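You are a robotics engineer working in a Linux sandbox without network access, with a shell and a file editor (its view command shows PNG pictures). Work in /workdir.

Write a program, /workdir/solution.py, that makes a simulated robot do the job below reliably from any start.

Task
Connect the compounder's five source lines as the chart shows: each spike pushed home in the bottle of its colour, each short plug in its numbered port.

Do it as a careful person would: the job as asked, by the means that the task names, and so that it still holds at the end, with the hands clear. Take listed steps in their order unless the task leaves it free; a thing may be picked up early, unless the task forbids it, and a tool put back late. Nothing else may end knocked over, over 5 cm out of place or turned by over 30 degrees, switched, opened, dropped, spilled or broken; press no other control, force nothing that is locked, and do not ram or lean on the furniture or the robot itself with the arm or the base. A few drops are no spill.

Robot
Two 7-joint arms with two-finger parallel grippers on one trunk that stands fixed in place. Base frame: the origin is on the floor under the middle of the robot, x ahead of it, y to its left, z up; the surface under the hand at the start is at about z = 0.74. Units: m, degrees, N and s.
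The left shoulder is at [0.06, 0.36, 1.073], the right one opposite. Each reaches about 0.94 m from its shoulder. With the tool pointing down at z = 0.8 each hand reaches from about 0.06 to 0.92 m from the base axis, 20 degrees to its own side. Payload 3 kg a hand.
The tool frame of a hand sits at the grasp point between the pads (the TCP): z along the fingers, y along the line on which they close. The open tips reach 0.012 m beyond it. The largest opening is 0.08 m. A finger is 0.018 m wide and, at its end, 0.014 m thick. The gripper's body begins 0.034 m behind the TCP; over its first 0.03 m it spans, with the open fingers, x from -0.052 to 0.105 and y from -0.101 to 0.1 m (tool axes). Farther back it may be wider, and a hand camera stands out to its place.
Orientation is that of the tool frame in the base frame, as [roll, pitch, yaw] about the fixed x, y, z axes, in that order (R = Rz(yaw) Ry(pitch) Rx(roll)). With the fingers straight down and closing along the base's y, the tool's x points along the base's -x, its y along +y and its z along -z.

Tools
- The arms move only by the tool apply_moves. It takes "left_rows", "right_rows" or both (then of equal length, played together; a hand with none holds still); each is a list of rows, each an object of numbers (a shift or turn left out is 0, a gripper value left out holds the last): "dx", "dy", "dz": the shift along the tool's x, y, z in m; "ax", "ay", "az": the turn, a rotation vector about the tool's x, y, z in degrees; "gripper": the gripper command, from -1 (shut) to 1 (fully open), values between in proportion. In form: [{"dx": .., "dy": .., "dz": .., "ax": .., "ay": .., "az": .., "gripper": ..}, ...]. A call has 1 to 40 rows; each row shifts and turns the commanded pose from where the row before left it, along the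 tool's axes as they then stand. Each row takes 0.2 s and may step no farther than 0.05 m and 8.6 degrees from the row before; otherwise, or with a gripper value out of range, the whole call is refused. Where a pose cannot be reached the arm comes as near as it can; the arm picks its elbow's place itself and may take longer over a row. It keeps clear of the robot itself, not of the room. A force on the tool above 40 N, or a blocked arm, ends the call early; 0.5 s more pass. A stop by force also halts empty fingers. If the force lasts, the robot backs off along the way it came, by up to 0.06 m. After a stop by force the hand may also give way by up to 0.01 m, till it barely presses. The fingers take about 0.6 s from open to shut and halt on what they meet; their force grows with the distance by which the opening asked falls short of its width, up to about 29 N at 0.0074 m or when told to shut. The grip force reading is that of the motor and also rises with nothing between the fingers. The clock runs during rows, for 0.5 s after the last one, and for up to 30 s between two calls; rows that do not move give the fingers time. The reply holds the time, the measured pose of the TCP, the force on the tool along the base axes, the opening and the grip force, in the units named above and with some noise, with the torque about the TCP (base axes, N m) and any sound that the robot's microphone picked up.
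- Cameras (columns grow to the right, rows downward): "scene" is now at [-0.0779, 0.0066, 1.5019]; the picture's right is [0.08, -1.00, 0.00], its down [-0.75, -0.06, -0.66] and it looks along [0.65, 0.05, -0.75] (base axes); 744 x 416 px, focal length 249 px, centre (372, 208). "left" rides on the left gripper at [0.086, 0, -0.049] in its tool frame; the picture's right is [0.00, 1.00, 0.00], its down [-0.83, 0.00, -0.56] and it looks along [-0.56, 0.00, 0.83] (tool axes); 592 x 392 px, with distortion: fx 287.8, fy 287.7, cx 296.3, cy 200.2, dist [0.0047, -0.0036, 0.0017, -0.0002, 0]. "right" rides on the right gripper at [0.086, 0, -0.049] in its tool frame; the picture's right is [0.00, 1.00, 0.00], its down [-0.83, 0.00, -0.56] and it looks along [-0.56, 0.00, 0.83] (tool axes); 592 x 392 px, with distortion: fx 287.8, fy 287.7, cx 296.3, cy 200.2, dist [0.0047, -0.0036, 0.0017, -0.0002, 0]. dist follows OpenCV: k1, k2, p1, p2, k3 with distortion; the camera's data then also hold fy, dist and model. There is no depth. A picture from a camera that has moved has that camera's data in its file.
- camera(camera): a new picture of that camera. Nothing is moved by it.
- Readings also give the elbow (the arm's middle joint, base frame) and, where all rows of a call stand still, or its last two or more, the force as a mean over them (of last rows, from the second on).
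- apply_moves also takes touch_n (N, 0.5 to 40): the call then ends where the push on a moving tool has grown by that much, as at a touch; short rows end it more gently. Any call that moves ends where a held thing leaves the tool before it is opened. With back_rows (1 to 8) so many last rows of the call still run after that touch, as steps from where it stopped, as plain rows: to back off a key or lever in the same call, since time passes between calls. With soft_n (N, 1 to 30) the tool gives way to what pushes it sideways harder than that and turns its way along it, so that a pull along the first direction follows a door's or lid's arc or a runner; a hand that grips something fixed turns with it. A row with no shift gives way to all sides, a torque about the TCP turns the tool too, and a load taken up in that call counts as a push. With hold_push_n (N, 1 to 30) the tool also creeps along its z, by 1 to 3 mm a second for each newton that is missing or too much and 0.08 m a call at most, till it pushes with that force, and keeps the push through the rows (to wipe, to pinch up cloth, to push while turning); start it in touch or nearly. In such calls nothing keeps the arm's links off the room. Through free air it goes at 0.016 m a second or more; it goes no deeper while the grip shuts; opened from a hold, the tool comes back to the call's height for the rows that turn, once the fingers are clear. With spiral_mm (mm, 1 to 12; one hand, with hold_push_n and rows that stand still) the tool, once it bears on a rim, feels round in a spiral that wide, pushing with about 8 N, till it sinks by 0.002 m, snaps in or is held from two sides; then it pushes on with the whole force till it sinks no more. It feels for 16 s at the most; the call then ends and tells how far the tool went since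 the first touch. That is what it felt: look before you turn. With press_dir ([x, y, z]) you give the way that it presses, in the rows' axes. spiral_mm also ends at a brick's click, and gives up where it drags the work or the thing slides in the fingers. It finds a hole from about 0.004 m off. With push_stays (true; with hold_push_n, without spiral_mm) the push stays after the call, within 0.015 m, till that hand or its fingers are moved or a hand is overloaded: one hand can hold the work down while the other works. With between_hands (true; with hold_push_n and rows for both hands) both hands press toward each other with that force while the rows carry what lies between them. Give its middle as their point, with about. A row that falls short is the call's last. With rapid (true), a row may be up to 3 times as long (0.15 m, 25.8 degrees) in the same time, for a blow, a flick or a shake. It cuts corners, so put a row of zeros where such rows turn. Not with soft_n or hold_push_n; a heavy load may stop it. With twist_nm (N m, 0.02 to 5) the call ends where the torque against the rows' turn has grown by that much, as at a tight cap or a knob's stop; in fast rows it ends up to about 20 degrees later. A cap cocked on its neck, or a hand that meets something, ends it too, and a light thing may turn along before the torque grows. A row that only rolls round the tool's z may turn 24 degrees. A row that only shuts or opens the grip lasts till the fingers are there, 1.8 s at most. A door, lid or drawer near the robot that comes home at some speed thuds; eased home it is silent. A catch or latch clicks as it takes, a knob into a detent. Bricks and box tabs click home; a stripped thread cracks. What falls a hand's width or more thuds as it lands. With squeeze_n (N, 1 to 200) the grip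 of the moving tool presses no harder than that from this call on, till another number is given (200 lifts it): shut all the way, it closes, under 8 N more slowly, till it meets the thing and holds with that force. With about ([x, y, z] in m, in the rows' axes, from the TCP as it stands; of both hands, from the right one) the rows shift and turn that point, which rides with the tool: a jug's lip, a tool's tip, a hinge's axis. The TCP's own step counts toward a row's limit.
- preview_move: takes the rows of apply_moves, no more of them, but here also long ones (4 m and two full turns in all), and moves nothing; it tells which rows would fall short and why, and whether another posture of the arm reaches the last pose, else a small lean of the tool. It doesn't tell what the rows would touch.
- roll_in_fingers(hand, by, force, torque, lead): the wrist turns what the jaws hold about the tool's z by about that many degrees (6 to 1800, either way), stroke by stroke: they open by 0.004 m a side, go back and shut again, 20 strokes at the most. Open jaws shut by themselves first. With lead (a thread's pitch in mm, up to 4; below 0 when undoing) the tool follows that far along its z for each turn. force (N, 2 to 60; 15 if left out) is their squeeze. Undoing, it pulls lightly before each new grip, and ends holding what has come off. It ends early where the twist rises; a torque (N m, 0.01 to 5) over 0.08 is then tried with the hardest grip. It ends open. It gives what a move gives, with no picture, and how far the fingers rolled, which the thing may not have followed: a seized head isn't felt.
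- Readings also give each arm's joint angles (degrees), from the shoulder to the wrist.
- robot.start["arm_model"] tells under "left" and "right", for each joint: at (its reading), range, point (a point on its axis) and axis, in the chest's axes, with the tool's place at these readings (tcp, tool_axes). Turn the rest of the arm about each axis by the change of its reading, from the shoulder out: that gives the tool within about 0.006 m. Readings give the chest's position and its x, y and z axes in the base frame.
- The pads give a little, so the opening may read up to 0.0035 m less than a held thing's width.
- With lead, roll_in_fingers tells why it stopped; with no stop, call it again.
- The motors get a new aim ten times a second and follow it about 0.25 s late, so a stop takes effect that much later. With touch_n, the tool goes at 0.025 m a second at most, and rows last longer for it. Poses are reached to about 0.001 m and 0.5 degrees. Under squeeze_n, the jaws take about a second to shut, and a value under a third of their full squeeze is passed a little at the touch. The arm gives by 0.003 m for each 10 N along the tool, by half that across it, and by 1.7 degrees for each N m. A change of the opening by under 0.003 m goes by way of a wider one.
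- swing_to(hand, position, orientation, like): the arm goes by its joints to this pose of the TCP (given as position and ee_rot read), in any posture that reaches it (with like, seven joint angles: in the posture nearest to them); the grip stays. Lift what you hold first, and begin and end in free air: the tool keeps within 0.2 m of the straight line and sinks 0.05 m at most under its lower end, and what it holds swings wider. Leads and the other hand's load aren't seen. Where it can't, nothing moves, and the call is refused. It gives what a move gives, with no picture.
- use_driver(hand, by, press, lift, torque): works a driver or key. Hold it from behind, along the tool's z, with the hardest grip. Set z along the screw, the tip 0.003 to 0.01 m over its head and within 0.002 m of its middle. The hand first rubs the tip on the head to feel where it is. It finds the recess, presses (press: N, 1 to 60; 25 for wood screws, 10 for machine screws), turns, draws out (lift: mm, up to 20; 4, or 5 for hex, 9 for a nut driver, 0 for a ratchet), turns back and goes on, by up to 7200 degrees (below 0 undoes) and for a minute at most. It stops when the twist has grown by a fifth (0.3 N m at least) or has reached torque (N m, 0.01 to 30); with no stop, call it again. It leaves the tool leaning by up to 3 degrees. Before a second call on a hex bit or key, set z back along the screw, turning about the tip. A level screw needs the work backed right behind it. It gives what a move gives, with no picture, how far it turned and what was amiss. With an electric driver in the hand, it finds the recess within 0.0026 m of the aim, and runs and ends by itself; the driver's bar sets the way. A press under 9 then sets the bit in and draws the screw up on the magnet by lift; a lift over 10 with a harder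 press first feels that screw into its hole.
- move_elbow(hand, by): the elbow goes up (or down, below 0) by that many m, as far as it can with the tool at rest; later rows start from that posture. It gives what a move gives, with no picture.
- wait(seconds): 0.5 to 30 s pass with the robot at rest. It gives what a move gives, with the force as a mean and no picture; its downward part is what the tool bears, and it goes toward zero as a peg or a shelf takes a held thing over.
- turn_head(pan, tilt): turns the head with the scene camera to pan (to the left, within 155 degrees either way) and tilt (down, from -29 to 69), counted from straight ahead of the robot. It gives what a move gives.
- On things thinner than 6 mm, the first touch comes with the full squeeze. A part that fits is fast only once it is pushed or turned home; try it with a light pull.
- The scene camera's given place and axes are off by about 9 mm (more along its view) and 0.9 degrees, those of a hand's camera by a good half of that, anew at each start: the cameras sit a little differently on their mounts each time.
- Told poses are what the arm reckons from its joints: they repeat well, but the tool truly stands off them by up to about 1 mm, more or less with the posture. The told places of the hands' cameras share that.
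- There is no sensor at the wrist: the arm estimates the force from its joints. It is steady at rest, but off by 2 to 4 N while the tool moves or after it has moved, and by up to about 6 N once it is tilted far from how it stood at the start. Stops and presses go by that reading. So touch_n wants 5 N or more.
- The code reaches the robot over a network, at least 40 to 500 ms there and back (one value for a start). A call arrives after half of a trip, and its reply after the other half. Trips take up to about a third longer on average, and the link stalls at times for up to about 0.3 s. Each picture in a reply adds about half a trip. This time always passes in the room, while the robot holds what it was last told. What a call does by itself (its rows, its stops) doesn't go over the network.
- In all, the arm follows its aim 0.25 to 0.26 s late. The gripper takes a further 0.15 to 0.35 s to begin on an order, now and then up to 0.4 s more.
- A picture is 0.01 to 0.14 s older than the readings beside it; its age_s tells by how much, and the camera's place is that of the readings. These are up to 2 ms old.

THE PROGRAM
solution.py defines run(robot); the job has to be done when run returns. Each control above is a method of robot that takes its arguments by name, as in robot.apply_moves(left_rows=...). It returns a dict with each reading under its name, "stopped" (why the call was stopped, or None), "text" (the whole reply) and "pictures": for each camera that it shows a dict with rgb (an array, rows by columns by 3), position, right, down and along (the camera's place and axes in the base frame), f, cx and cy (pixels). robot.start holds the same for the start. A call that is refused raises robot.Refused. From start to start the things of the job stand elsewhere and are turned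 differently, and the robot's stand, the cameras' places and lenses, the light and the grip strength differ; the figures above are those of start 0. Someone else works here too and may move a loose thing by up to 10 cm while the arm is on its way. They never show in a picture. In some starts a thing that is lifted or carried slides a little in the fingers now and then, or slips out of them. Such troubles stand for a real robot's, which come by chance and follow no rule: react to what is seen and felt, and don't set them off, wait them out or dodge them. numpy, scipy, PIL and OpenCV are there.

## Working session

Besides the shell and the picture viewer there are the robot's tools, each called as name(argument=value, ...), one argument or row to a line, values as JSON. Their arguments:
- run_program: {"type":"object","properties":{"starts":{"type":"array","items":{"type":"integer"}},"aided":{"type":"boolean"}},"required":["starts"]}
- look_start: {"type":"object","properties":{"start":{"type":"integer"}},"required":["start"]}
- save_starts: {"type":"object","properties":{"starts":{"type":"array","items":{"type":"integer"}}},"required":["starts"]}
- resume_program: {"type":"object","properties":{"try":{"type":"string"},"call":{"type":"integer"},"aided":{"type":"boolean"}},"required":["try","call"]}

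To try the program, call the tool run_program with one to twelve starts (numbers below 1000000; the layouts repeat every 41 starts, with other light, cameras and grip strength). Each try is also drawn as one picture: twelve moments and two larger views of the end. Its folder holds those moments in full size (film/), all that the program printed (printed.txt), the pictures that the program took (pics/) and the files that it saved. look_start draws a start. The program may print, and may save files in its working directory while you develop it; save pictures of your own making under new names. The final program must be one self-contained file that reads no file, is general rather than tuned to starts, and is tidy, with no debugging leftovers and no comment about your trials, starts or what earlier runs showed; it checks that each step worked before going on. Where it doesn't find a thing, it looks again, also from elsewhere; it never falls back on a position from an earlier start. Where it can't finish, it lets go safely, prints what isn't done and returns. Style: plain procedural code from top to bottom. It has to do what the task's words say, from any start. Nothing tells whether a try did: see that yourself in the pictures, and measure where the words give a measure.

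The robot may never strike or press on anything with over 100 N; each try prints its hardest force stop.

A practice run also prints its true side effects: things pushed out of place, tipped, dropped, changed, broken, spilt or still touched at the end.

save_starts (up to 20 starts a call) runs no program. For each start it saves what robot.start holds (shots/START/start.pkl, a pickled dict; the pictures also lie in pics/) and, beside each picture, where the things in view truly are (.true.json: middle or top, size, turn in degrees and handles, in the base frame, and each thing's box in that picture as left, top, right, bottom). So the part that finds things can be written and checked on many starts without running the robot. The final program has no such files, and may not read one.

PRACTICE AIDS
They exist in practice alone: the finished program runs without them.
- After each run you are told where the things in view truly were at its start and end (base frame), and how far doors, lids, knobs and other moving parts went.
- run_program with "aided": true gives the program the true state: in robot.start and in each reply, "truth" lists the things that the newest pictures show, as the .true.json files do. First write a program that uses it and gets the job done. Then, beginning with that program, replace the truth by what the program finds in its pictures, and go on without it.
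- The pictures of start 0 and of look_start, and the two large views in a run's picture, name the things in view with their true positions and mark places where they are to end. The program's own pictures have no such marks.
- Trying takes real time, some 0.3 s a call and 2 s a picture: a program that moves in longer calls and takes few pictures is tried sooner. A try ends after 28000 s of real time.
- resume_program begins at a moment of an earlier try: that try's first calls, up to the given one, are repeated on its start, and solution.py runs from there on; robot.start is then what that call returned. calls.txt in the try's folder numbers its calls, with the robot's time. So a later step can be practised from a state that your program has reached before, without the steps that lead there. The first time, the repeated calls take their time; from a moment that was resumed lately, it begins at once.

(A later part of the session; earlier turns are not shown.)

```bash
cd /workdir; cat src/e_plan.py
```

```text
# ---------------------------------------------------------------- planning

def anchor_of(colour):
    """Where a line's cable leaves its seated end, or None if it is loose."""
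    if (colour, "plug") in state["seated"]:
        return port_of(colour, 0.04)
    if (colour, "spike") in state["seated"]:
        return cap_of(colour) + 0.05 * UP
    return None


def turning_point(colour):
    """The place in front of the compounder where a hand turns level for this line's spike, and back."""
    return at_height((port_of(colour) + cap_of(colour)) / 2 - 0.18 * toward(state["unit"][2]), HOVER_Z)


def level_posture(hand, colour):
    """Best heading and joint angles for a level hand at a bottle, with their worth; None if there are none."""
    turns = np.repeat([-12.0, -6.0, 0.0, 6.0, 12.0], 24)
    yaws = state["unit"][2] + turns
    angles = LEVEL_POSTURE + np.random.default_rng(0).normal(0.0, 20.0, (len(turns), 7))
    margins = []
    for place in (cap_of(colour) + 0.06 * UP, cap_of(colour) + 0.02 * UP, turning_point(colour)):
        angles, margin = inverse(hand, place, level_tool(yaws), angles)
        margins.append(margin)
    margin = np.min(margins[1:], 0)
    worth = np.minimum(margin, 30.0) - 0.05 * np.abs(angles - LEVEL_POSTURE).max(1) - 0.5 * np.abs(turns)
    best = np.where(margin > 8.0, worth, -np.inf).argmax()
    return (yaws[best], angles[best], worth[best]) if margin[best] > 8.0 else None


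def plan_seating():
    """Note for each connector which hands can seat it, the better one first."""
    state["level"] = {(hand, colour): level_posture(hand, colour) for hand in HANDS for colour in HUES}
    state["able"] = {}
    for colour in HUES:
        state["able"][colour, "plug"] = [hand for hand in HANDS
                                         if within_reach(hand, port_of(colour, 0.01), state["unit"][2])]
        state["able"][colour, "spike"] = sorted((hand for hand in HANDS if state["level"][hand, colour]),
                                                key=lambda hand: -state["level"][hand, colour][2])


def hand_room(points, yaws):
    """How far the body and camera of a hand that is down on the table stay from all obstacles."""
    body = np.meshgrid(np.linspace(-0.03, 0.03, 4), np.linspace(-0.101, 0.101, 11))
    camera = np.meshgrid(np.linspace(-0.105, 0.052, 9), np.linspace(-0.05, 0.05, 6))
    ahead, left = (np.r_[a.ravel(), b.ravel()] for a, b in zip(body, camera))
    return on_map(state["room"], in_base(frames(points, yaws), ahead, left, 0.0)).min(1)


def can_grasp(hand, points, yaws, *spare):
    return np.all([within_reach(hand, at_height(points, z), yaws, *spare) for z in (GRASP_Z, LOOK_Z, HOVER_Z)], 0)


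def untried(points, yaws):
    """Whether grasps differ from all those that have failed; a cable that was missed may arch over a stretch."""
    fresh = np.ones(np.shape(yaws), bool)
    for part, point, yaw in state["failed"]:
        if part == "cable":
            fresh &= level_distance(points, point) > 0.04
        else:
            fresh &= (level_distance(points, point) > 0.01) | (np.abs(angle_between(yaws, yaw) - 90.0) < 70.0)
    return fresh


def white_parts(line):
    """Points on the flange and pin of a line's spike."""
    if "spike" not in line["ends"]:
        return np.zeros((0, 3))
    place, yaw = line["ends"]["spike"]
    return in_base((*place[:2], yaw), np.array([0.022, 0.022, 0.022, 0.028, 0.034, 0.039]),
                   np.array([-0.008, 0.0, 0.008, 0.0, 0.0, 0.0]), TABLE)


def points_of(colours):
    """Points on these lines, and one far away so that there is always a nearest."""
    lines = [line for colour, line in state["lines"].items() if colour in colours]
    return np.vstack([[[-1.0, 0.0, TABLE]]] + [line["points"] for line in lines] + [white_parts(line) for line in lines])


def other_lines(colour):
    return points_of(set(HUES) - {colour})


def gap_to(points, places):
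    return cKDTree(points[:, :2]).query(places[..., :2])[0]


def lies_under(colour, other):
    """Whether another line crosses over this one: it was laid later, or it makes a gap in this one."""
    line, later = state["lines"][colour], state["laid"][other] - state["laid"][colour]
    spots = line["points"] if later > 0 else line["gaps"] if later == 0 else []
    return other != colour and len(spots) > 0 and cdist(spots, state["lines"][other]["points"]).min() < 0.004


def connector_grasp(colour, kind):
    """Hand, point, heading and opening for a connector that can be picked up and seated; else None."""
    line = state["lines"].get(colour)
    if not line or kind not in line["ends"]:
        return None
    place, yaw = line["ends"][kind]
    point, width = place - GRIP_BACK[kind] * toward(yaw), WIDTH[kind] + 0.008
    own = np.vstack([line["points"], white_parts(line)])
    for points, half_width in ((own, 0.014), (other_lines(colour), 0.0)):
        ahead, left = np.abs(in_frame((*point[:2], yaw), points))
        if np.any((ahead < 0.012) & (left >= half_width) & (left < width / 2 + 0.0155)):
            return None
    ahead, left = in_frame((*place[:2], yaw), other_lines(colour))
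    if np.any((ahead > -0.025) & (ahead < TIP[kind] + 0.002) & (np.abs(left) < 0.008)):
        return None
    if hand_room(point[None], np.array([yaw]))[0] < 0.012 or not untried(point, yaw):
        return None
    hands = [hand for hand in state["able"][colour, kind] if can_grasp(hand, point, yaw)]
    if kind == "plug":
        hands.sort(key=lambda hand: -SIDE[hand] * point[1])
    hands.sort(key=lambda hand: level_distance(pose(hand)[0], point) > 0.03)
    return (hands[0], point, yaw, width) if hands else None


def free_lengths(colour):
    """For each point of a line, how far it is along the cable from the end that hangs lowest from a pinch there."""
    line, anchor = state["lines"][colour], anchor_of(colour)
    sides = np.array([line["along"], line["along"].max() - line["along"]])
    if anchor is None:
        return LINE - sides.min(0)
    ends = line["points"][sides.argmin(1)]
    if "spike" in line["ends"]:
        return sides[level_distance(ends, line["ends"]["spike"][0]).argmin()] + 0.025
    gaps = level_distance(ends, anchor)
    return np.maximum(LINE - 0.04 - gaps.min() - sides[gaps.argmin()], 0.05)


def cable_grasp(colour, anyhow=False):
    """Hand, point, heading and opening to pinch a line's cable, or anyhow any part of it; None if there is no room."""
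    line = state["lines"].get(colour)
    if not line:
        return None
    own, foreign = line["points"], other_lines(colour)
    picks = np.argsort(line["along"])[::10]
    near = cdist(own[picks], own) < 0.007
    spots = near @ own / near.sum(1, keepdims=True)
    ends = np.array(line["thick"] + [own[line["along"].argmin()], own[line["along"].argmax()]])
    usable = (anyhow | (cdist(spots, ends).min(1) > 0.03)) & (gap_to(foreign, spots) > 0.012)
    if anchor_of(colour) is not None:
        usable &= level_distance(spots, anchor_of(colour)) > 0.06
    if not usable.any():
        return None
    turns = np.arange(0.0, 360.0, 15.0)
    spots, picks = np.repeat(spots[usable], len(turns), 0), np.repeat(picks[usable], len(turns))
    yaws = np.tile(turns, usable.sum())
    nearby = np.vstack([own, white_parts(line), foreign[gap_to(own, foreign) < 0.06]])
    ahead, left = np.abs(in_frame(frames(spots, yaws), nearby))
    left[ahead > 0.012] = 1.0
    left, outside = np.hsplit(left, [len(own) + anyhow * len(white_parts(line))])
    widths = np.full(len(spots), 0.022)
    for _ in range(4):      # open wider till no finger comes down on the line itself
        beside = np.where(left < widths[:, None] / 2 + 0.016, left, 0.0).max(1)
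        widths = np.maximum(widths, 2.0 * beside + 0.01)
    inside = left < widths[:, None] / 2
    remote = np.abs(line["along"] - line["along"][picks, None]) > 0.045
    doubled = np.any(inside[:, :len(own)] & remote, 1) | ((inside.sum(1) > 75) & (not anyhow))
    spare = np.hstack([np.where(inside, 1.0, left), outside]).min(1) - widths / 2 - 0.014
    room = hand_room(spots, yaws)
    wanted = 0.1 if anchor_of(colour) is not None else LINE if anyhow else LINE / 2
    worth = (6.0 * np.minimum(spare, 0.008) + 3.0 * np.minimum(room, 0.035) - 3.0 * widths - 0.15 * doubled
             - 0.5 * np.abs(free_lengths(colour)[picks] - wanted))
    worth[(widths > (0.08 if anyhow else 0.056)) | (spare < 0.002) | (room < 0.007) | ~untried(spots, yaws)] = -np.inf
    worths = []
    for hand in HANDS:
        stays = (level_distance(spots, pose(hand)[0]) < 0.012) & (angle_between(yaws, heading(hand)) < 16.0)
        worths.append(np.where(can_grasp(hand, spots, yaws), worth + 0.05 * (stays + SIDE[hand] * spots[:, 1]), -np.inf))
    which, i = np.unravel_index(np.argmax(worths), (2, len(spots)))
    return (HANDS[which], spots[i], yaws[i], widths[i]) if np.isfinite(worths[which][i]) else None


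def table_spots():
    """Spots on the free table that have room for a hand."""
    spots = state["cells"][::10, ::10].reshape(-1, 3)
    return spots[(on_map(state["room"], spots) > 0.08) & (on_map(state["edge_room"], spots) > 0.04)
                 & (spots[:, 0] < 0.72)]


def lane_worth(colour, kind, places, yaws, lanes, spread=0.0):
    """How good it is to lay a line along lanes, so that an end comes to lie at places with these headings.

    A doubled line lies by spread to either side of its lane.
    """
    others = other_lines(colour)
    loose = points_of([other for other in HUES if other != colour and anchor_of(other) is None])
    end = in_base(frames(places, yaws), np.array([-0.04, 0.0, 0.04]), 0.0, TABLE)
    worth = (1.5 * np.minimum(gap_to(others, end).min(1) - spread, 0.07)
             + 0.5 * np.minimum(gap_to(others, lanes) - spread, 0.04).mean(1)
             + 3.0 * np.minimum(gap_to(loose, lanes).min(1) - spread, 0.035)
             + 2.0 * np.minimum(hand_room(places, yaws) - spread, 0.05)
             + 3.0 * np.minimum(on_map(state["edge_room"], np.hstack([end, lanes])).min(1) - spread, 0.055)
             + 3.0 * np.minimum(on_map(state["room"], lanes).min(1) - spread, 0.03))
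    for gain, spare, spare_turn in ((0.1, 0.0, 0.0), (0.05, 0.015, 10.0), (0.03, 0.03, 20.0), (0.02, 0.03, 45.0)):
        worth += gain * np.any([can_grasp(hand, places, yaws, spare + spread / 2, spare_turn)
                                for hand in state["able"][colour, kind]], 0)
    return worth


def passable(hand, points, yaws):
    """Whether a hand reaches all of each row of poses without having to unwind its wrist."""
    return within_reach(hand, points, yaws).all(1) & (np.abs(np.diff(wrist_turn(hand, points, yaws))) < 120.0).all(1)


def plug_route(hand, colour):
    """Poses from overhead down to a port, along which a hand that holds the plug lays the line out.

    The route is as long as the line, so that no slack is left to go astray.
    """
    lead, first, pause, second = (grid.reshape(-1, 1) for grid in np.meshgrid(
        np.arange(0.0, 0.21, 0.025), np.arange(-150.0, 151.0, 15.0), [0.0, 0.06], [-90.0, -45.0, 0.0, 45.0, 90.0]))
    stride, bend = 0.02, np.radians(0.06)       # bend: the cable that a degree of turn takes up
    along = np.arange(0.0, LINE - 0.08, stride)
    again = lead + bend * np.abs(first) + pause
    yaws = state["unit"][2] + 180.0 + sum(np.sign(turn) * np.clip((along - start) / bend, 0.0, np.abs(turn))
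                                          for start, turn in ((lead, first), (again, second)))
    lanes = port_of(colour, 0.05) + stride * (np.cumsum(toward(yaws), 1) - toward(yaws))
    route = at_height(lanes, np.interp((along / along[-2]) ** 0.85, [0.0, 1.0], [PORT_Z + PORT_VIEW, CARRY_Z]))[:, :-1]
    depth, side = in_frame(state["unit"], lanes)
    open_slots = [slot for slot, other in zip(SLOTS, state["chart"]) if other != colour and anchor_of(other) is None]
    before_port = np.any([np.abs(side - slot) < 0.02 for slot in open_slots + [np.inf]], 0)
    worth = (lane_worth(colour, "spike", lanes[:, -1], yaws[:, -1], lanes)
             - 0.4 * np.where(before_port, np.maximum(depth + 0.17, 0.0), 0.0).max(1)
             - 0.0002 * (np.abs(first) + 1.5 * np.abs(second))[:, 0] - 0.05 * lanes[:, -1, 0])
    usable = passable(hand, route, yaws[:, :-1] + 180.0) & ((again + bend * np.abs(second))[:, 0] < along[-1] - 0.1)
    if not usable.any():
        raise Setback(f"there is no lane for the {colour} line")
    i = np.where(usable, worth, -np.inf).argmax()
    return route[i, ::-1], yaws[i, -2::-1] + 180.0


def cable_route(hand, colour, kind):
    """Point overhead, last point and heading for a hand that pinches a cable, to lay it out so that an end lies well."""
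    line, anchor, position = state["lines"][colour], anchor_of(colour), pose(hand)[0]
    lengths, distances = free_lengths(colour), level_distance(line["points"], position)
    hang = min(lengths[distances.argmin()], LINE - 0.05)
    if anchor is None and hang < 0.35:
        spread, twists = 0.04, [90.0, -90.0]
    else:
        freer = line["points"][np.where(distances < 0.02, lengths, np.inf).argmin()] - position
        spread, twists = 0.0, [0.0 if freer @ toward(heading(hand)) > 0.0 else 180.0]
    spots = table_spots()
    spot, outward, twist = (grid.ravel() for grid in np.meshgrid(range(len(spots)), np.arange(0.0, 360.0, 20.0), twists))
    places, yaws = spots[spot], outward + twist
    lanes = places[:, None] - np.linspace(0.0, hang - 0.05, 8)[:, None] * toward(outward)[:, None]
    route = np.stack([at_height(places + 0.01 * toward(outward), TABLE + hang + 0.06),
                      at_height(lanes[:, -1], GRASP_Z + 0.016)], 1)
    usable = (passable(hand, route, yaws[:, None]) & (hand_room(route[:, 1], yaws) > 0.025)
              & (on_map(state["edge_room"], route[:, 1]) > 0.04))
    if anchor is not None:
        usable &= ((np.linalg.norm(route - anchor, axis=2).max(1) < LINE - 0.07 - hang)
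                   & (angle_between(outward, bearing(places - anchor)) < 80.0))
    for place, yaw in state["shifted"][colour, kind][-4:]:       # what has not helped is not done again
        usable &= (level_distance(places, place) > 0.06) | (angle_between(outward, yaw) > 30.0)
    if not usable.any():
        raise Setback(f"there is no free place for the {colour} line")
    places, outward, lanes, route, yaws = (values[usable] for values in (places, outward, lanes, route, yaws))
    worth = (lane_worth(colour, kind, places, outward, lanes, spread) - 0.03 * level_distance(places, position)
             - 0.00004 * angle_between(yaws, heading(hand)))
    i = worth.argmax()
    state["shifted"][colour, kind].append((places[i], outward[i]))
    return *route[i], yaws[i]


def clearance(points):
    return np.minimum(on_map(state["room"], points), gap_to_unit(points))


def is_caught(colour):
    """Whether a loose line may run under the compounder or upset something, and drawing it away is still of use."""
    if colour not in state["lines"] or anchor_of(colour) is not None or state["freed"].count(colour) >= 4:
        return False
    points = state["lines"][colour]["points"]
    return gap_to_unit(points).min() < 0.008 or on_map(state["tall_room"], points).min() < 0.02


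def freeing_goal(hand, colour):
    """Where a hand that holds a line goes, to draw it away along the table from what it is nearest to."""
    line, position, anchor = state["lines"][colour], pose(hand)[0], anchor_of(colour)
    gaps = clearance(line["points"])
    lengths = np.abs(line["along"] - line["along"][level_distance(line["points"], position).argmin()])
    touching = gaps < gaps.min() + 0.004
    i = np.where(touching, lengths, np.inf).argmin()
    outward, pull = (grid.ravel() for grid in np.meshgrid(np.arange(0.0, 360.0, 5.0), np.arange(-0.13, 0.28, 0.04)))
    goals = at_height(line["points"][i] + (lengths[i] + pull)[:, None] * toward(outward), GRASP_Z + 0.03)
    yaws = np.full(len(goals), heading(hand))
    ways = np.linspace(position, goals, 17)[1:]
    room = np.min([hand_room(points, yaws) for points in ways], 0)
    gain = clearance(line["points"][i] + 0.05 * toward(outward)) - gaps[i]
    usable = (can_grasp(hand, goals, yaws) & (room > 0.004) & (gain > 0.008) & (lengths[i] + pull > 0.05)
              & (on_map(state["edge_room"], goals) > 0.05)
              & (gap_to(on_unit(-0.03, SLOTS, 0.0), ways[4:]).min(0) > 0.06))
    if anchor is not None:
        usable &= level_distance(goals, anchor) < 0.25
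    if not usable.any():
        raise Setback(f"there is no room to draw the {colour} line away")
    worth = (np.minimum(room, 0.02) + 0.3 * np.minimum(hand_room(goals, yaws), 0.05) + 0.5 * gain
             - 0.3 * np.abs(pull - 0.07 - np.ptp(lengths[touching])) - 0.5 * np.maximum(goals[:, 0] - 0.7, 0.0))
    return goals[np.where(usable, worth, -np.inf).argmax()]


def resting_place(hand, colour):
    """A free spot near a hand where it can put down what it holds of a line."""
    position = pose(hand)[0]
    spots = table_spots()
    yaws = np.full(len(spots), heading(hand))
    usable = can_grasp(hand, spots, yaws) & (hand_room(spots, yaws) > 0.02)
    if anchor_of(colour) is not None:
        usable &= level_distance(spots, anchor_of(colour)) < 0.28
    worth = (np.minimum(gap_to(other_lines(colour), spots), 0.06) + np.minimum(on_map(state["edge_room"], spots), 0.12)
             - 0.2 * level_distance(spots, position))
    return spots[np.where(usable, worth, -np.inf).argmax()] if usable.any() else position
```

```bash
cd /workdir; cat src/f_work.py src/z_main.py
```

```text
# ---------------------------------------------------------------- picking up and putting down

def pick_up(colour, part, plan):
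    """Close a hand on a connector or the cable. Gives the hand, or None if a close look shows no way to."""
    grasp = plan()
    for _ in range(4):
        if grasp is None:
            return None
        hand, point, yaw, width = grasp
        use(hand)
        if level_distance(pose(hand)[0], point) > 0.03 or angle_between(heading(hand), yaw) > 20.0:
            rise(hand, HOVER_Z)
            fly(hand, np.array([min(point[0], BACK - 0.11), point[1], HOVER_Z]), yaw, width=width)
            lift_elbow(hand)
            if point[0] > BACK - 0.11:
                move(hand, at_height(point, HOVER_Z), step=0.03)
        move(hand, at_height(point, LOOK_Z), tool(yaw), step=0.03)
        absorb(hand, take(hand))
        read_map()
        grasp = plan()
        if grasp and grasp[0] == hand and level_distance(grasp[1], point) < 0.015 and angle_between(grasp[2], yaw) < 20.0:
            state["failed"].append((part, *grasp[1:3]))
            close_on(colour, part, *grasp)
            state["failed"].pop()
            return hand
    return None


def close_on(colour, part, hand, point, yaw, width):
    """Go down to the table with the fingers round a part and close them."""
    move(hand, at_height(point, GRASP_Z + 0.05), tool(yaw), step=0.03, width=width)
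    move(hand, at_height(point, GRASP_Z + 0.022), tool(yaw), step=0.015)
    touched = not slide(hand, at_height(point, GRASP_Z), tool(yaw), step=0.004, touch_n=8.0)
    if part not in WIDTH and not touched:
        touched = not slide(hand, at_height(point, GRASP_Z - 0.005), step=0.001, touch_n=6.0)
    if pose(hand)[0][2] > GRASP_Z + 0.0012:
        raise Setback(f"a finger came down on something beside the {colour} {part}")
    for _ in range(3):
        if touched:
            slide(hand, pose(hand)[0] + 0.001 * UP)     # pads that touch the table stick on it
        touched = not grip(hand, 0.0)
        if not touched:
            break
    if not HELD_WIDTH[part][0] < opening(hand) < HELD_WIDTH[part][1]:
        raise Setback(f"the fingers did not close on the {colour} {part}")
    state["held"] = part
    state["laid"][colour] = max(state["laid"].values()) + 1


def holding(hand):
    return state["held"] is not None and opening(hand) > (0.009 if state["held"] in WIDTH else 0.0008)


def check_hold(hand, colour):
    if not holding(hand):
        raise Setback(f"the {colour} {state['held']} slipped out of the fingers")


def let_go(hand, width=0.03):
    grip(hand, width)
    state["held"] = None


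def hoist(hand, overhead, yaw):
    """Lift a line till it hangs free, and take it round the compounder's front to a point overhead."""
    position, yaw_now = pose(hand)[0], heading(hand)
    inward = toward(shoulder_bearing(hand, position) + 180.0)
    tops = at_height(position + np.arange(0.0, 0.4, 0.02)[:, None] * inward, overhead[2])
    top = tops[within_reach(hand, tops, yaw_now).argmax()]
    travel(hand, np.array([position + 0.08 * UP, top]), np.full(2, yaw_now), step=0.03, ramp=3)
    front = on_unit(-0.12, np.array([-1.0, 1.0]) * UNIT_HALF_WIDTH, 0.0)[:, 0].min()
    if top[0] > front and on_map(state["room"], np.linspace(top, overhead, 20)).min() < 0.1:
        exits = top + np.array([[front - top[0], aside, 0.0] for aside in (0.0, 0.04, -0.04, 0.08, -0.08, 0.12, -0.12)])
        room = on_map(state["room"], np.linspace(top, exits, 12)[1:]).clip(max=0.07).sum(0)
        fly(hand, exits[(room * within_reach(hand, exits, yaw_now)).argmax()], yaw_now, step=0.03, ramp=6)
    fly(hand, overhead, yaw, step=0.03, ramp=6)


def free_line(colour):
    """Draw a line gently out of a tight spot; to lift it there might drag along or upset what it touches."""
    def plan():
        return cable_grasp(colour) or cable_grasp(colour, anyhow=True)
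    if colour in state["lines"] and not cable_grasp(colour):
        survey_round(colour)
    hand = pick_up(colour, "line", plan)
    if hand is None:
        raise Setback(f"the {colour} line cannot be taken where it lies")
    source, goal = pose(hand)[0], freeing_goal(hand, colour)
    state["freed"].append(colour)
    forget(colour)
    move(hand, source + 0.015 * UP, step=0.01)
    slide(hand, goal, step=0.005, touch_n=15.0)
    let_go(hand, max(0.03, opening(hand) + 0.015))
    look_back(hand, (source + goal) / 2, source)
    check_seats()


def shift_line(colour, kind):
    """Pinch a line's cable and lay it out afresh, so that this end can be picked up.

    If that has not helped, a loose line is lifted by its spike, so that a fold or a twist falls out of it.
    """
    by_spike = anchor_of(colour) is None and len(state["shifted"][colour, kind]) % 2
    hand = by_spike and pick_up(colour, "spike", lambda: connector_grasp(colour, "spike"))
    hand = hand or pick_up(colour, "cable", lambda: cable_grasp(colour))
    if hand is None:
        raise Setback(f"the {colour} cable cannot be pinched where it lies")
    source = pose(hand)[0]
    overhead, finish, yaw = cable_route(hand, colour, kind)
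    forget(colour)
    if anchor_of(colour) is None:
        hoist(hand, overhead, yaw)
    else:
        lifted = source + 0.08 * UP + 0.03 * toward(bearing(anchor_of(colour) - source))
        travel(hand, np.array([lifted, overhead]), np.array([heading(hand), yaw]), step=0.02, ramp=4)
    check_hold(hand, colour)
    route = np.array([overhead - 0.075 * UP, finish + 0.024 * UP, finish])
    travel(hand, route, np.full(3, yaw), step=0.02, ramp=3)
    let_go(hand)
    look_back(hand, (overhead + finish) / 2, source)


def look_back(hand, place, source):
    """Look at where a line has been laid, and at where it came from."""
    survey(hand, at_height(place, TABLE))
    if level_distance(place, source) > 0.12:
        survey(hand, at_height(source, TABLE))


# ---------------------------------------------------------------- seating

def track_unit(hand, shot):
    """Find the compounder in a picture, or else in further ones, and follow it if it has been moved."""
    unit = find_housing(shot)
    for distance in (0.33, 0.42):
        if unit is None:
            shot = front_view(hand, distance)
            unit = find_housing(shot)
    if unit is None:
        raise Setback("the compounder was not found again")
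    if level_distance(in_base(unit, 0.0, SLOTS, 0.0), on_unit(0.0, SLOTS, 0.0)).max() > 0.003:
        state["units"] = {other: known + unit - state["unit"] for other, known in state["units"].items()}
        state["unit"] = unit
        plan_seating()
    return shot


def check_seats():
    """Look at the compounder from the front, and take off the list what has come out of it."""
    hand = state["hand"]
    rise(hand, HOVER_Z)
    shot = track_unit(hand, front_view(hand))
    missing = {end for end in state["seated"] if not shows_seated(shot, *end)}
    for turn in (20.0, -20.0):      # a cable may hide a connector from one side
        if missing:
            shot = front_view(hand, turn=turn)
            missing = {end for end in missing if not shows_seated(shot, *end)}
    state["seated"] -= missing


def push_home(hand, colour, kind, home):
    """Feel for the hole with the held connector and push till it snaps."""
    check_hold(hand, colour)
    since = len(state["sounds"])
    send(hand, [{}] * 3, spiral_mm=4.0, hold_push_n=PUSH[kind], press_dir=[-1.0, 0.0, 0.0])
    position, orientation = pose(hand)
    entered = (position - home) @ orientation[:, 0] < 0.7 * (TIP[kind] - HOME[kind])
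    for force in (25.0, 30.0, 30.0):
        if entered and not heard("snap", since):
            send(hand, [{}] * 6, hold_push_n=force, press_dir=[-1.0, 0.0, 0.0])
    if not heard("snap", since):
        if kind == "plug" or not entered:
            raise Setback(f"the {colour} {kind} did not go in")
        spike_tip_depth(hand, colour)
        press_afresh(hand, home)        # a spike that is half in would lift its bottle if it were drawn back
        if not heard("snap", since):
            state["stuck"].add((colour, kind))
    state["seated"].add((colour, kind))
    let_go(hand)


def press_afresh(hand, home):
    """Take a new hold on a spike that stands in its bottle, and push it on."""
    since = len(state["sounds"])
    for _ in range(3):
        grip(hand, 0.024)
        slide(hand, home + 0.007 * UP, step=0.004)
        grip(hand, 0.0)
        slide(hand, home - 0.012 * UP, step=0.002, touch_n=35.0)
        if heard("snap", since):
            return


def seat_plug(hand, colour):
    """Lay the line out in front of the compounder, and push the plug that a hand has picked up into its port."""
    source = pose(hand)[0]
    forget(colour)
    if anchor_of(colour) is None:
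        route, yaws = plug_route(hand, colour)
        hoist(hand, route[0], yaws[0])
        check_hold(hand, colour)
        travel(hand, route[1:], yaws[1:], step=0.02, ramp=3)
    else:
        route = port_of(colour, 0.1)[None]
        rise(hand, LOOK_Z)
        fly(hand, port_of(colour, 0.05) + PORT_VIEW * UP, state["unit"][2], step=0.025)
    check_hold(hand, colour)
    shot = take(hand)
    depth = depth_in_hand(shot, colour, "plug")
    if not shows_face(shot):
        track_unit(hand, front_view(hand))
        fly(hand, port_of(colour, 0.05) + PORT_VIEW * UP, state["unit"][2], step=0.025)
    clear, near, home = port_of(colour, GRIP_BACK["plug"] + np.array([0.042, TIP["plug"] + 0.0045, HOME["plug"]]))
    move(hand, clear + depth * UP, tool(state["unit"][2]))
    slide(hand, near + depth * UP, tool(state["unit"][2]), step=0.004, touch_n=10.0)
    push_home(hand, colour, "plug", home + depth * UP)
    slide(hand, pose(hand)[0] + 0.05 * UP)
    look_back(hand, route[len(route) // 4], source)


def seat_spike(hand, colour):
    """Turn a hand level, so that the spike it has picked up points down, and push that into its bottle."""
    source = pose(hand)[0]
    forget(colour)
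    inward = toward(bearing(turning_point(colour) - source))
    route = np.array([source + 0.04 * UP + 0.01 * inward, source + 0.11 * UP + 0.07 * inward, turning_point(colour)])
    travel(hand, route, np.array([heading(hand), heading(hand), state["unit"][2]]), tilt=10.0, step=0.03, ramp=2)
    check_hold(hand, colour)
    track_unit(hand, take(hand))
    if state["level"][hand, colour] is None:
        raise Setback(f"the {colour} bottle is out of the {hand} hand's reach")
    yaw, angles, _ = state["level"][hand, colour]
    ahead, level = toward(yaw), level_tool(yaw)
    lift_elbow(hand, stages=3)
    change_posture(hand, turning_point(colour), level, angles, stages=3)
    move(hand, cap_of(colour) - 0.12 * ahead + 0.08 * UP, level)
    check_hold(hand, colour)
    cap = cap_of(colour) - spike_tip_depth(hand, colour) * ahead
    move(hand, cap + 0.06 * UP, level)
    slide(hand, cap + (TIP["spike"] + 0.003) * UP, level, step=0.004, touch_n=10.0)
    push_home(hand, colour, "spike", cap + HOME["spike"] * UP)
    leave_bottle(hand, colour)
    if open_ends():
        survey(hand, at_height((source + port_of(colour, 0.2)) / 2, TABLE))


def shed_cables(hand, angle):
    """Roll a level hand to both sides round the box under its body, to tip off a cable that lies on that."""
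    position, level = pose(hand)
    rolls = np.interp(np.arange(1, 41), [0, 10, 30, 40], [0.0, angle, -angle, 0.0])
    orientations = level @ Rotation.from_rotvec(np.outer(rolls, UP), degrees=True).as_matrix()
    follow(hand, position + BOX_DROP * (orientations[:, :, 0] - level[:, 0]), orientations)


def leave_bottle(hand, colour):
    """Draw a level hand back from the bottles without taking a cable along, and turn its fingers down again."""
    position, orientation = pose(hand)
    yaw, depth = state["unit"][2], in_frame(state["unit"], position)[0]
    place = turning_point(colour) + (0.0 if state["held"] else 0.06) * UP
    if depth > 0.0:
        back = position - (depth - 0.073) * toward(bearing(orientation[:, 2]))
        slide(hand, back, step=0.015)
        for angle in (55.0, 70.0, 80.0):
            slide(hand, at_height(back, HOUSING_Z + 0.15))
            shed_cables(hand, angle)
            if slide(hand, place, touch_n=5.0):
                break
    slide(hand, place)
    angles = inverse(hand, place, tool(yaw), DOWN_POSTURE)[0][0]
    change_posture(hand, place, tool(yaw), angles, stages=3 if state["held"] else 1)


def tidy_up():
    """After a setback: bring the working hand back to pointing down, empty and above the table."""
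    hand = state["hand"]
    colour = max(state["laid"], key=state["laid"].get)      # the line that was picked up last
    position, orientation = pose(hand)
    depth, side = in_frame(state["unit"], position)
    if not holding(hand):
        let_go(hand, max(0.022, opening(hand) + 0.008))
    elif depth > -0.05 and abs(side) < UNIT_HALF_WIDTH:
        slide(hand, position + 0.03 * orientation[:, 0], step=0.01)
    if orientation[2, 2] > -0.8:
        leave_bottle(hand, colour)
    if state["held"]:
        rise(hand, GRASP_Z + 0.08)
        spot = resting_place(hand, colour)
        fly(hand, at_height(spot, GRASP_Z + 0.08), heading(hand), step=0.025)
        move(hand, at_height(spot, GRASP_Z + 0.025))
        slide(hand, at_height(spot, GRASP_Z + 0.003), step=0.004, touch_n=8.0)
        let_go(hand)
    rise(hand, HOVER_Z)


# ---------------------------------------------------------------- the job

def begin(robot):
    start = robot.start
    state.update(robot=robot, reading=start, sounds=[], model=start["arm_model"], lens={},
                 chest=np.array(start["chest position"]), chest_axes=np.array(start["chest axes"]).T,
                 mount={camera: np.zeros(6) for camera in ("scene",) + HANDS}, units={}, print={}, hand="left",
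                 chart=list(HUES), seated=set(), stuck=set(), held=None, failed=[], freed=[],
                 shifted={(colour, kind): [] for colour in HUES for kind in WIDTH},
                 laid=dict.fromkeys(HUES, 0), setbacks=dict.fromkeys(HUES, 0))
    for hand in HANDS:
        position, orientation = pose(hand)
        camera = start["pictures"][hand]
        state["lens"][hand] = (orientation.T @ (camera["position"] - position), orientation.T @ camera["along"])
    new_map()


def get_bearings():
    """Read the chart and the bottles, calibrate both hands and map the table."""
    for hand in HANDS:
        park(hand)
    state["chart"] = find_unit_and_chart()
    for hand in HANDS:
        state["bottles"] = read_bottles(calibrate(hand))
        survey_side(hand)
    find_table_edge()
    read_map()
    plan_seating()


def look_for(colour):
    """Look over the table, and then farther out, till a line shows."""
    survey_table()
    places = [(0.42, 0.0), (0.36, 0.5), (0.6, 0.55), (0.8, 0.3), (0.36, -0.5), (0.6, -0.55), (0.8, -0.3)]
    for x, y in places:
        if colour not in state["lines"]:
            survey(HANDS[y < 0.0], np.array([x, y, TABLE]))


def open_ends():
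    """The connectors that are not seated yet: plugs before spikes."""
    return [(colour, kind) for kind in ("plug", "spike") for colour in state["chart"]
            if (colour, kind) not in state["seated"]]


def first_ends():
    """For each line that is not connected yet, the kind of the end that is to be seated first."""
    return {colour: kind for colour in state["chart"] for kind in ("spike", "plug") if (colour, kind) in open_ends()}


def next_end():
    """The end to work on: a plug if any will do, of a line that lies on top and is easy to pick up.

    Spikes go into the outer bottles first, as a seated spike's cable may fall over the caps farther out.
    So the plugs of those lines come last, which leaves them on top.
    """
    ends = first_ends().items()

    def cost(end):
        colour, kind = end
        outer = abs(SLOTS[state["bottles"].index(colour)]) / PITCH
        order = 15.0 - 1.2 * outer if kind == "spike" else 1.2 * outer
        order += 1.5 * state["setbacks"][colour] - 0.01 * state["laid"][colour]
        if colour not in state["lines"]:
            return order + 2.0 + state["setbacks"][colour]
        covered = any(lies_under(colour, other) for other in state["lines"] if (other, kind) in ends)
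        awkward = 0.0 if connector_grasp(colour, kind) else 1.0 if cable_grasp(colour) else 5.0
        return order + 4.0 * is_caught(colour) + 3.0 * covered + awkward
    return min(ends, key=cost)


def line_to_shift(colour):
    """This line; but if that leaves the fingers no room, the one that hems it in most."""
    if colour not in state["lines"] or cable_grasp(colour):
        return colour
    own = state["lines"][colour]["points"]
    closeness = {other: np.mean(gap_to(points_of([other]), own) < 0.03) for other in first_ends()
                 if other != colour and not is_caught(other) and cable_grasp(other)}
    return max(closeness, key=closeness.get) if any(closeness.values()) else colour


def work_on(colour, kind):
    """Seat a connector if it can be picked up as it lies; else see to it that it lies better."""
    if colour not in state["lines"]:
        look_for(colour)
    if is_caught(colour):
        free_line(colour)
    elif hand := pick_up(colour, kind, lambda: connector_grasp(colour, kind)):
        (seat_plug if kind == "plug" else seat_spike)(hand, colour)
    elif cable_grasp(shifted := line_to_shift(colour)):
        shift_line(shifted, first_ends()[shifted])
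    else:
        free_line(colour)


def attempt(step, *arguments):
    """Carry out a step. False, with the reason printed, if it didn't work."""
    try:
        step(*arguments)
    except (Setback, state["robot"].Refused) as setback:
        print(f"Setback: {setback}.")
        return False
    return True


def connect_lines():
    for _ in range(60):
        if not open_ends() or sum(state["setbacks"].values()) > 20:
            return
        colour, kind = next_end()
        since = len(state["sounds"])
        worked = attempt(work_on, colour, kind)
        if not worked:
            state["setbacks"][colour] += 1
            if not any(attempt(tidy_up) for _ in range(3)):
                return
        if not worked or heard("pop", since) or not open_ends():
            attempt(check_seats)
            if open_ends():
                attempt(survey_table)


def run(robot):
    begin(robot)
    if any(attempt(get_bearings) for _ in range(3)):
        connect_lines()
    if state["held"]:
        let_go(state["hand"])
    for hand in HANDS:
        attempt(park, hand)
    for colour, kind in open_ends() + sorted(state["stuck"]):
        print(f"Not done: the {colour} {kind} is not seated.")
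```

```bash
cd /workdir; ls dev runs | head -150; cat dev/build.sh dev/restore.py dev/dbg.py 2>/dev/null; cat dev/e25.py dev/e26.py; nproc; free -g
```

```text
dev:
build.sh
ctruth.pkl
dbg.py
depths.pkl
e1.py
e10.py
e11.py
e12.py
e13.py
e14.py
e15.py
e16.py
e17.py
e18.py
e19.py
e2.py
e20.py
e21.py
e22.py
e23.py
e24.py
e25.py
e26.py
e3.py
e4.py
e5.py
e6.py
e7.py
e8.py
e9.py
ed.py
env.py
geo.py
geo2.py
geo3.py
held.pkl
jump.py
kin.py
kin2.py
lg.sh
lib0.py
lib1.py
lib2.py
mont.py
mv.py
profiles.pkl
restore.py
sh.py
spikes.pkl
src_v1
src_v2
src_v3
src_v4
src_v5
src_v6
sv.py
t1.py
t10.py
t11.py
t12.py
t13.py
t14.py
t15.py
t16.py
t17.py
t18.py
t19.py
t2.py
t20.py
t3.py
t4.py
t5.py
t6.py
t7.py
t8.py
t9.py
vw.py
x0.pkl
z1.py
z2.py
z3.py
z4.py
zoom.py

runs:
002_start1
003_start0
004_start0
005_start0
006_start0
007_start0
008_start0
008_start1
008_start11
008_start16
008_start17
008_start19
008_start2
008_start4
008_start5
008_start7
008_start8
008_start9
009_start0
010_start0
011_start0
012_start0
013_start0
014_start0
015_start0
016_start0
016_start2
016_start5
016_start9
017_start0
017_start1
017_start10
017_start16
017_start17
017_start18
017_start19
017_start2
017_start4
017_start5
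017_start6
017_start9
018_start0
018_start19
018_start2
018_start5
019_start1
019_start10
019_start18
019_start2
020_start1
020_start19
020_start2
020_start5
021_start1
021_start16
021_start17
021_start3
022_start17
023_start17
024_start17
025_start1
025_start16
025_start17
025_start3
cd /workdir; cat src/*.py dev/dbg.py $@ > solution.py; python -m pyflakes solution.py 2>/dev/null | grep -v -e redefinition -e 'imported but'; python -m py_compile solution.py
def restore(robot,lay,pk):
    st=pickle.load(open(f'/workdir/shots/{lay}/start.pkl','rb'))
    class R: start=st
    begin(R); state['robot']=robot; state['reading']=robot.start
    d=pickle.load(open(pk,'rb')); state.update(unit=d['unit'],mount=d['mount'],seated=d['seated'],hand=d['shot']['camera'],bottles=['red','yellow','blue','green','purple'],chart=['yellow','green','red','purple','blue'])
    state['units']={h:d['unit'] for h in HANDS}
    plan_seating()
    return d
def spy(hand,target,yaw,tilt=20.0,dist=0.45):
    o=OTHER[hand]; look_at(o,np.array(target),dist,yaw,tilt)


# ------------------------------------------------------------ development only
import pickle, time, functools, traceback
np.set_printoptions(precision=4,suppress=True,linewidth=200)
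LOG=open('log.txt','w',buffering=1); NSHOT=[0]; NMAP=[0]
def log(*a): print(f"[{state['reading']['t']:.0f}]",*a,file=LOG)
def take(camera):
    r=state['robot'].camera(camera=camera); listen(r); shot=dict(r['pictures'][camera],camera=camera); NSHOT[0]+=1
    state['truth']=r.get('truth')
    pickle.dump(dict(shot=shot,truth=r.get('truth'),reading={k:v for k,v in state['reading'].items() if k not in('pictures','truth')},
        unit=state.get('unit'),mount=dict(state['mount']),seated=set(state['seated'])),open(f's{NSHOT[0]:03d}.pkl','wb'))
    log('   shot',NSHOT[0],camera)
    return balanced(shot)
COL=dict(red=(255,0,0),yellow=(255,220,0),green=(0,200,0),blue=(40,90,255),purple=(200,0,255))
def mapview():
    im=np.full(MAP_SHAPE+(3,),150,np.uint8); im[state['marked']]=120; im[state['room']==0]=40; im[~state['on_table']]=(110,80,60)
    for c in HUES: im[state['coloured'][c]]=np.array(COL[c])//2
    px=lambda p:(int(round((p[1]-MAP_ORIGIN[1])/CELL)),int(round((p[0]-MAP_ORIGIN[0])/CELL)))
    for c,l in state['lines'].items(): im[l['mask']]=COL[c]
    for c,l in state['lines'].items():
        for k,(p,h) in l['ends'].items(): cv2.line(im,px(p),px(p+0.04*toward(h)),(255,255,255) if k=='spike' else (0,0,0),2)
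    if ROUTE[0] is not None:
        for p in ROUTE[0]: cv2.circle(im,px(p),1,(0,255,255),-1)
    return im
_read_map=read_map
def read_map():
    _read_map(); cv2.imwrite(f'm{NSHOT[0]:03d}.png',mapview()[::-1,::-1,::-1])
_keep=keep
def keep(reply):
    _keep(reply)
    ex=[l for l in reply['text'].splitlines() if l.startswith('heard')]
    st=(reply["stopped"] or "").replace("; the commanded pose is now the measured one","").replace("stopped in ","")[:90]
    if (st or ex) and "as was asked" not in st and not ("sank" in st and ex): log("   !",st,ex,np.array(reply[state["hand"]+"_position"]),reply[state["hand"]+"_force"])
    return reply
def traced(name,show=False):
    f=globals()[name]
    def g(*a,**k):
        if not show: log(name,*[x for x in a if not callable(x)])
        try: r=f(*a,**k)
        except Exception as e:
            if not getattr(e,'told',0): log('  FAIL in',name,type(e).__name__,e,pose(state['hand'])[0],joints(state['hand']),opening(state['hand'])); e.told=1
            raise
        if show: log('  ',name,'->',r)
        return r
    globals()[name]=g
for n in ('work_on','shift_line','tidy_up','look_for','leave_bottle','press_afresh','survey_table'): traced(n)
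for n in ('cable_route',): traced(n,True)
ROUTE=[None]
_plug_route=plug_route
def plug_route(hand,colour):
    r,y=_plug_route(hand,colour); ROUTE[0]=r; log('   route',r[0],y[0].round(),'spike at',(r[0]-0.02*toward(y[0]))[:2]); return r,y
_seat_plug=seat_plug
def seat_plug(hand,colour):
    _seat_plug(hand,colour); l=state['lines'].get(colour)
    if l and 'spike' in l['ends'] and ROUTE[0] is not None:
        r=ROUTE[0]; y=bearing(r[0]-r[1]); p,h=l['ends']['spike']
        log('   landed',np.round(in_frame((*(r[0]+0.02*toward(y))[:2],y),p),3),round((h-y+180)%360-180),'graspable' if connector_grasp(colour,'spike') else 'NOT graspable')
    else: log('   landed ?')
_push_home=push_home
def push_home(hand,colour,kind,home):
    n=len(state['sounds']); t=state['reading']['t']; _push_home(hand,colour,kind,home); p,o=pose(hand)
    log('   pushed',colour,kind,((p-home)@o).round(4),state['sounds'][n:],round(state['reading']['t']-t))
_change_posture=change_posture
def change_posture(hand,goal,orientation,angles,stages=1):
    if abs(orientation[2,2])>0.9 and abs(pose(hand)[1][2,2])>0.9: log('   elbow',hand,joints(hand).round(),stages)
    _change_posture(hand,goal,orientation,angles,stages)
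_attempt=attempt
def attempt(step,*a):
    ok=_attempt(step,*a)
    if not ok: log('  SETBACK in',getattr(step,'__name__',''),a)
    return ok
_close_on=close_on
def close_on(colour,part,hand,point,yaw,width):
    o=''
    for t in state['truth'] or []:
        if part in WIDTH and t['name']==f'{colour} line {part}':
            ht=(t['yaw']+90-yaw+90)%180-90+yaw; e=point+GRIP_BACK[part]*toward(yaw)-(np.array(t['centre'])-toward(ht)*(0.004 if part=='plug' else 0.013))
            o=f"err {e@toward(ht)*1e3:.1f} {e@toward(ht+90)*1e3:.1f} {yaw-ht:.0f} z {t['centre'][2]} tilt {t.get('tilt')}"
    log('   grasp',hand,point[:2],round(yaw),round(width,3),o)
    _close_on(colour,part,hand,point,yaw,width); log('   closed',opening(hand),pose(hand)[0][2].round(4))
for n in ('free_line','check_seats','survey_round'): traced(n)
for n in ('freeing_goal',): traced(n,True)
_match_housing=match_housing
def match_housing(shot,unit,margin,turns,cell):
    r=_match_housing(shot,unit,margin,turns,cell)
    if cell<0.001: log('   housing %.2f'%r[0],(np.array(in_frame(state['unit'],r[1]))*1e3).round(1),round(r[1][2]-state['unit'][2],1))
    return r
_shows_face=shows_face
def shows_face(shot):
    r=_shows_face(shot)
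    if not r: log('   FACE NOT SEEN')
    return r
_shows_seated=shows_seated
def shows_seated(shot,colour,kind):
    r=_shows_seated(shot,colour,kind)
    if not r and pose(shot['camera'])[0][2]>0.9: log('   NOT SEEN seated',colour,kind)
    return r
_depth_in_hand=depth_in_hand
def depth_in_hand(shot,colour,kind):
    r=_depth_in_hand(shot,colour,kind); p,o=pose(shot['camera'])
    log('   depth %.1f'%(r*1e3),[(o.T@(np.array(t['centre'])-p)*1e3).round(1) for t in state['truth'] or [] if t['name']==f'{colour} line {kind}'],opening(shot['camera']))
    return r
_pivot_in_hand=pivot_in_hand
def pivot_in_hand(shot,colour,depth):
    r=_pivot_in_hand(shot,colour,depth); log('   pivot',r,[t.get('tilt') for t in state['truth'] or [] if t['name']==f'{colour} line spike']); return r
NDUMP=[0]
def dump(tag=''):
    NDUMP[0]+=1; import gzip
    s={k:v for k,v in state.items() if k not in('robot','cells','reading','room','tall_room','edge_room','truth')}
    s['shots']=[]; s['t']=state['reading']['t']
    pickle.dump(s,gzip.open(f'd{int(s["t"]):04d}{tag}.pkz','wb',compresslevel=1))
def undump(robot,f):
    import gzip
    new_map(); state.update(pickle.load(gzip.open(f,'rb'))); state.update(robot=robot,reading=robot.start,truth=None); _read_map()
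_work_on=work_on
def work_on(colour,kind):
    dump(); _work_on(colour,kind)
def run(robot):
    d=restore(robot,20,'/workdir/runs/037_start20/s057.pkl'); state['held']='spike'
    hand,colour='right','blue'
    yaw, angles, _ = state["level"][hand, colour]
    ahead, level = toward(yaw), level_tool(yaw)
    tp=at_height(turning_point(colour),1.0)
    change_posture(hand, tp, level, inverse(hand,tp,level,angles)[0][0], stages=3)
    move(hand, cap_of(colour) - 0.06 * ahead + 0.14 * UP, level)
    cap = cap_of(colour) - 0.0072 * ahead
    move(hand, cap + 0.05 * UP, level)
    def tell(tag):
        take(hand); T={t['name']:t for t in state['truth']}
        log(tag,(pose(hand)[0]-cap)[2].round(4),state['reading'][hand+'_force'],T['blue line spike']['centre'],T['sodium bottle']['centre'],state['sounds'])
    slide(hand, cap + 0.028 * UP, level, step=0.002); tell('in')
    for z in np.arange(0.026,0.012,-0.001):
        send(hand,[{'dx':-0.001},{},{}]); tell('down')
        if heard('snap',0): break
    grip(hand,0.024); tell('open')
    grip(hand,0.0); 
    for i in range(3): send(hand,[{'dx':0.002},{},{}]); tell('up')
    send(hand,[{'dx':-0.002}]*5+[{},{}]); tell('down')
    grip(hand,0.024); tell('open')
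def tell(tag,hand):
    take('scene'); T={t['name']:t for t in state['truth']}
    g=lambda n:(T[n]['centre'],T[n].get('yaw'),T[n].get('tilt')) if n in T else None
    log(tag,pose(hand)[0],state['reading'][hand+'_force'],opening(hand),g('nutrition compounder'),g('green line spike'),g('green line plug'))
def run(robot):
    begin(robot); get_bearings(); colour='green'
    hand=pick_up(colour,'line',lambda: cable_grasp(colour)); dump('held')
    tell('held',hand); move(hand,pose(hand)[0]+0.006*UP,step=0.01)
    p=pose(hand)[0]; out=toward(state['unit'][2]-90)
    e=on_unit(0.04,-0.15,p[2]); r=level_distance(p,e)
    slide(hand,e+(r-0.01)*out,step=0.005,touch_n=15.0); tell('round',hand)
    for i in range(14):
        ok=slide(hand,pose(hand)[0]+0.012*out,step=0.003); send(hand,[{},{}]); tell('pull',hand)
        if not ok: break
    let_go(hand); survey(hand,on_unit(0.05,-0.22,TABLE)); tell('end',hand)
2
               total        used        free      shared  buff/cache   available
Mem:               3           0           3           0           0           3
Swap:              0           0           0
```

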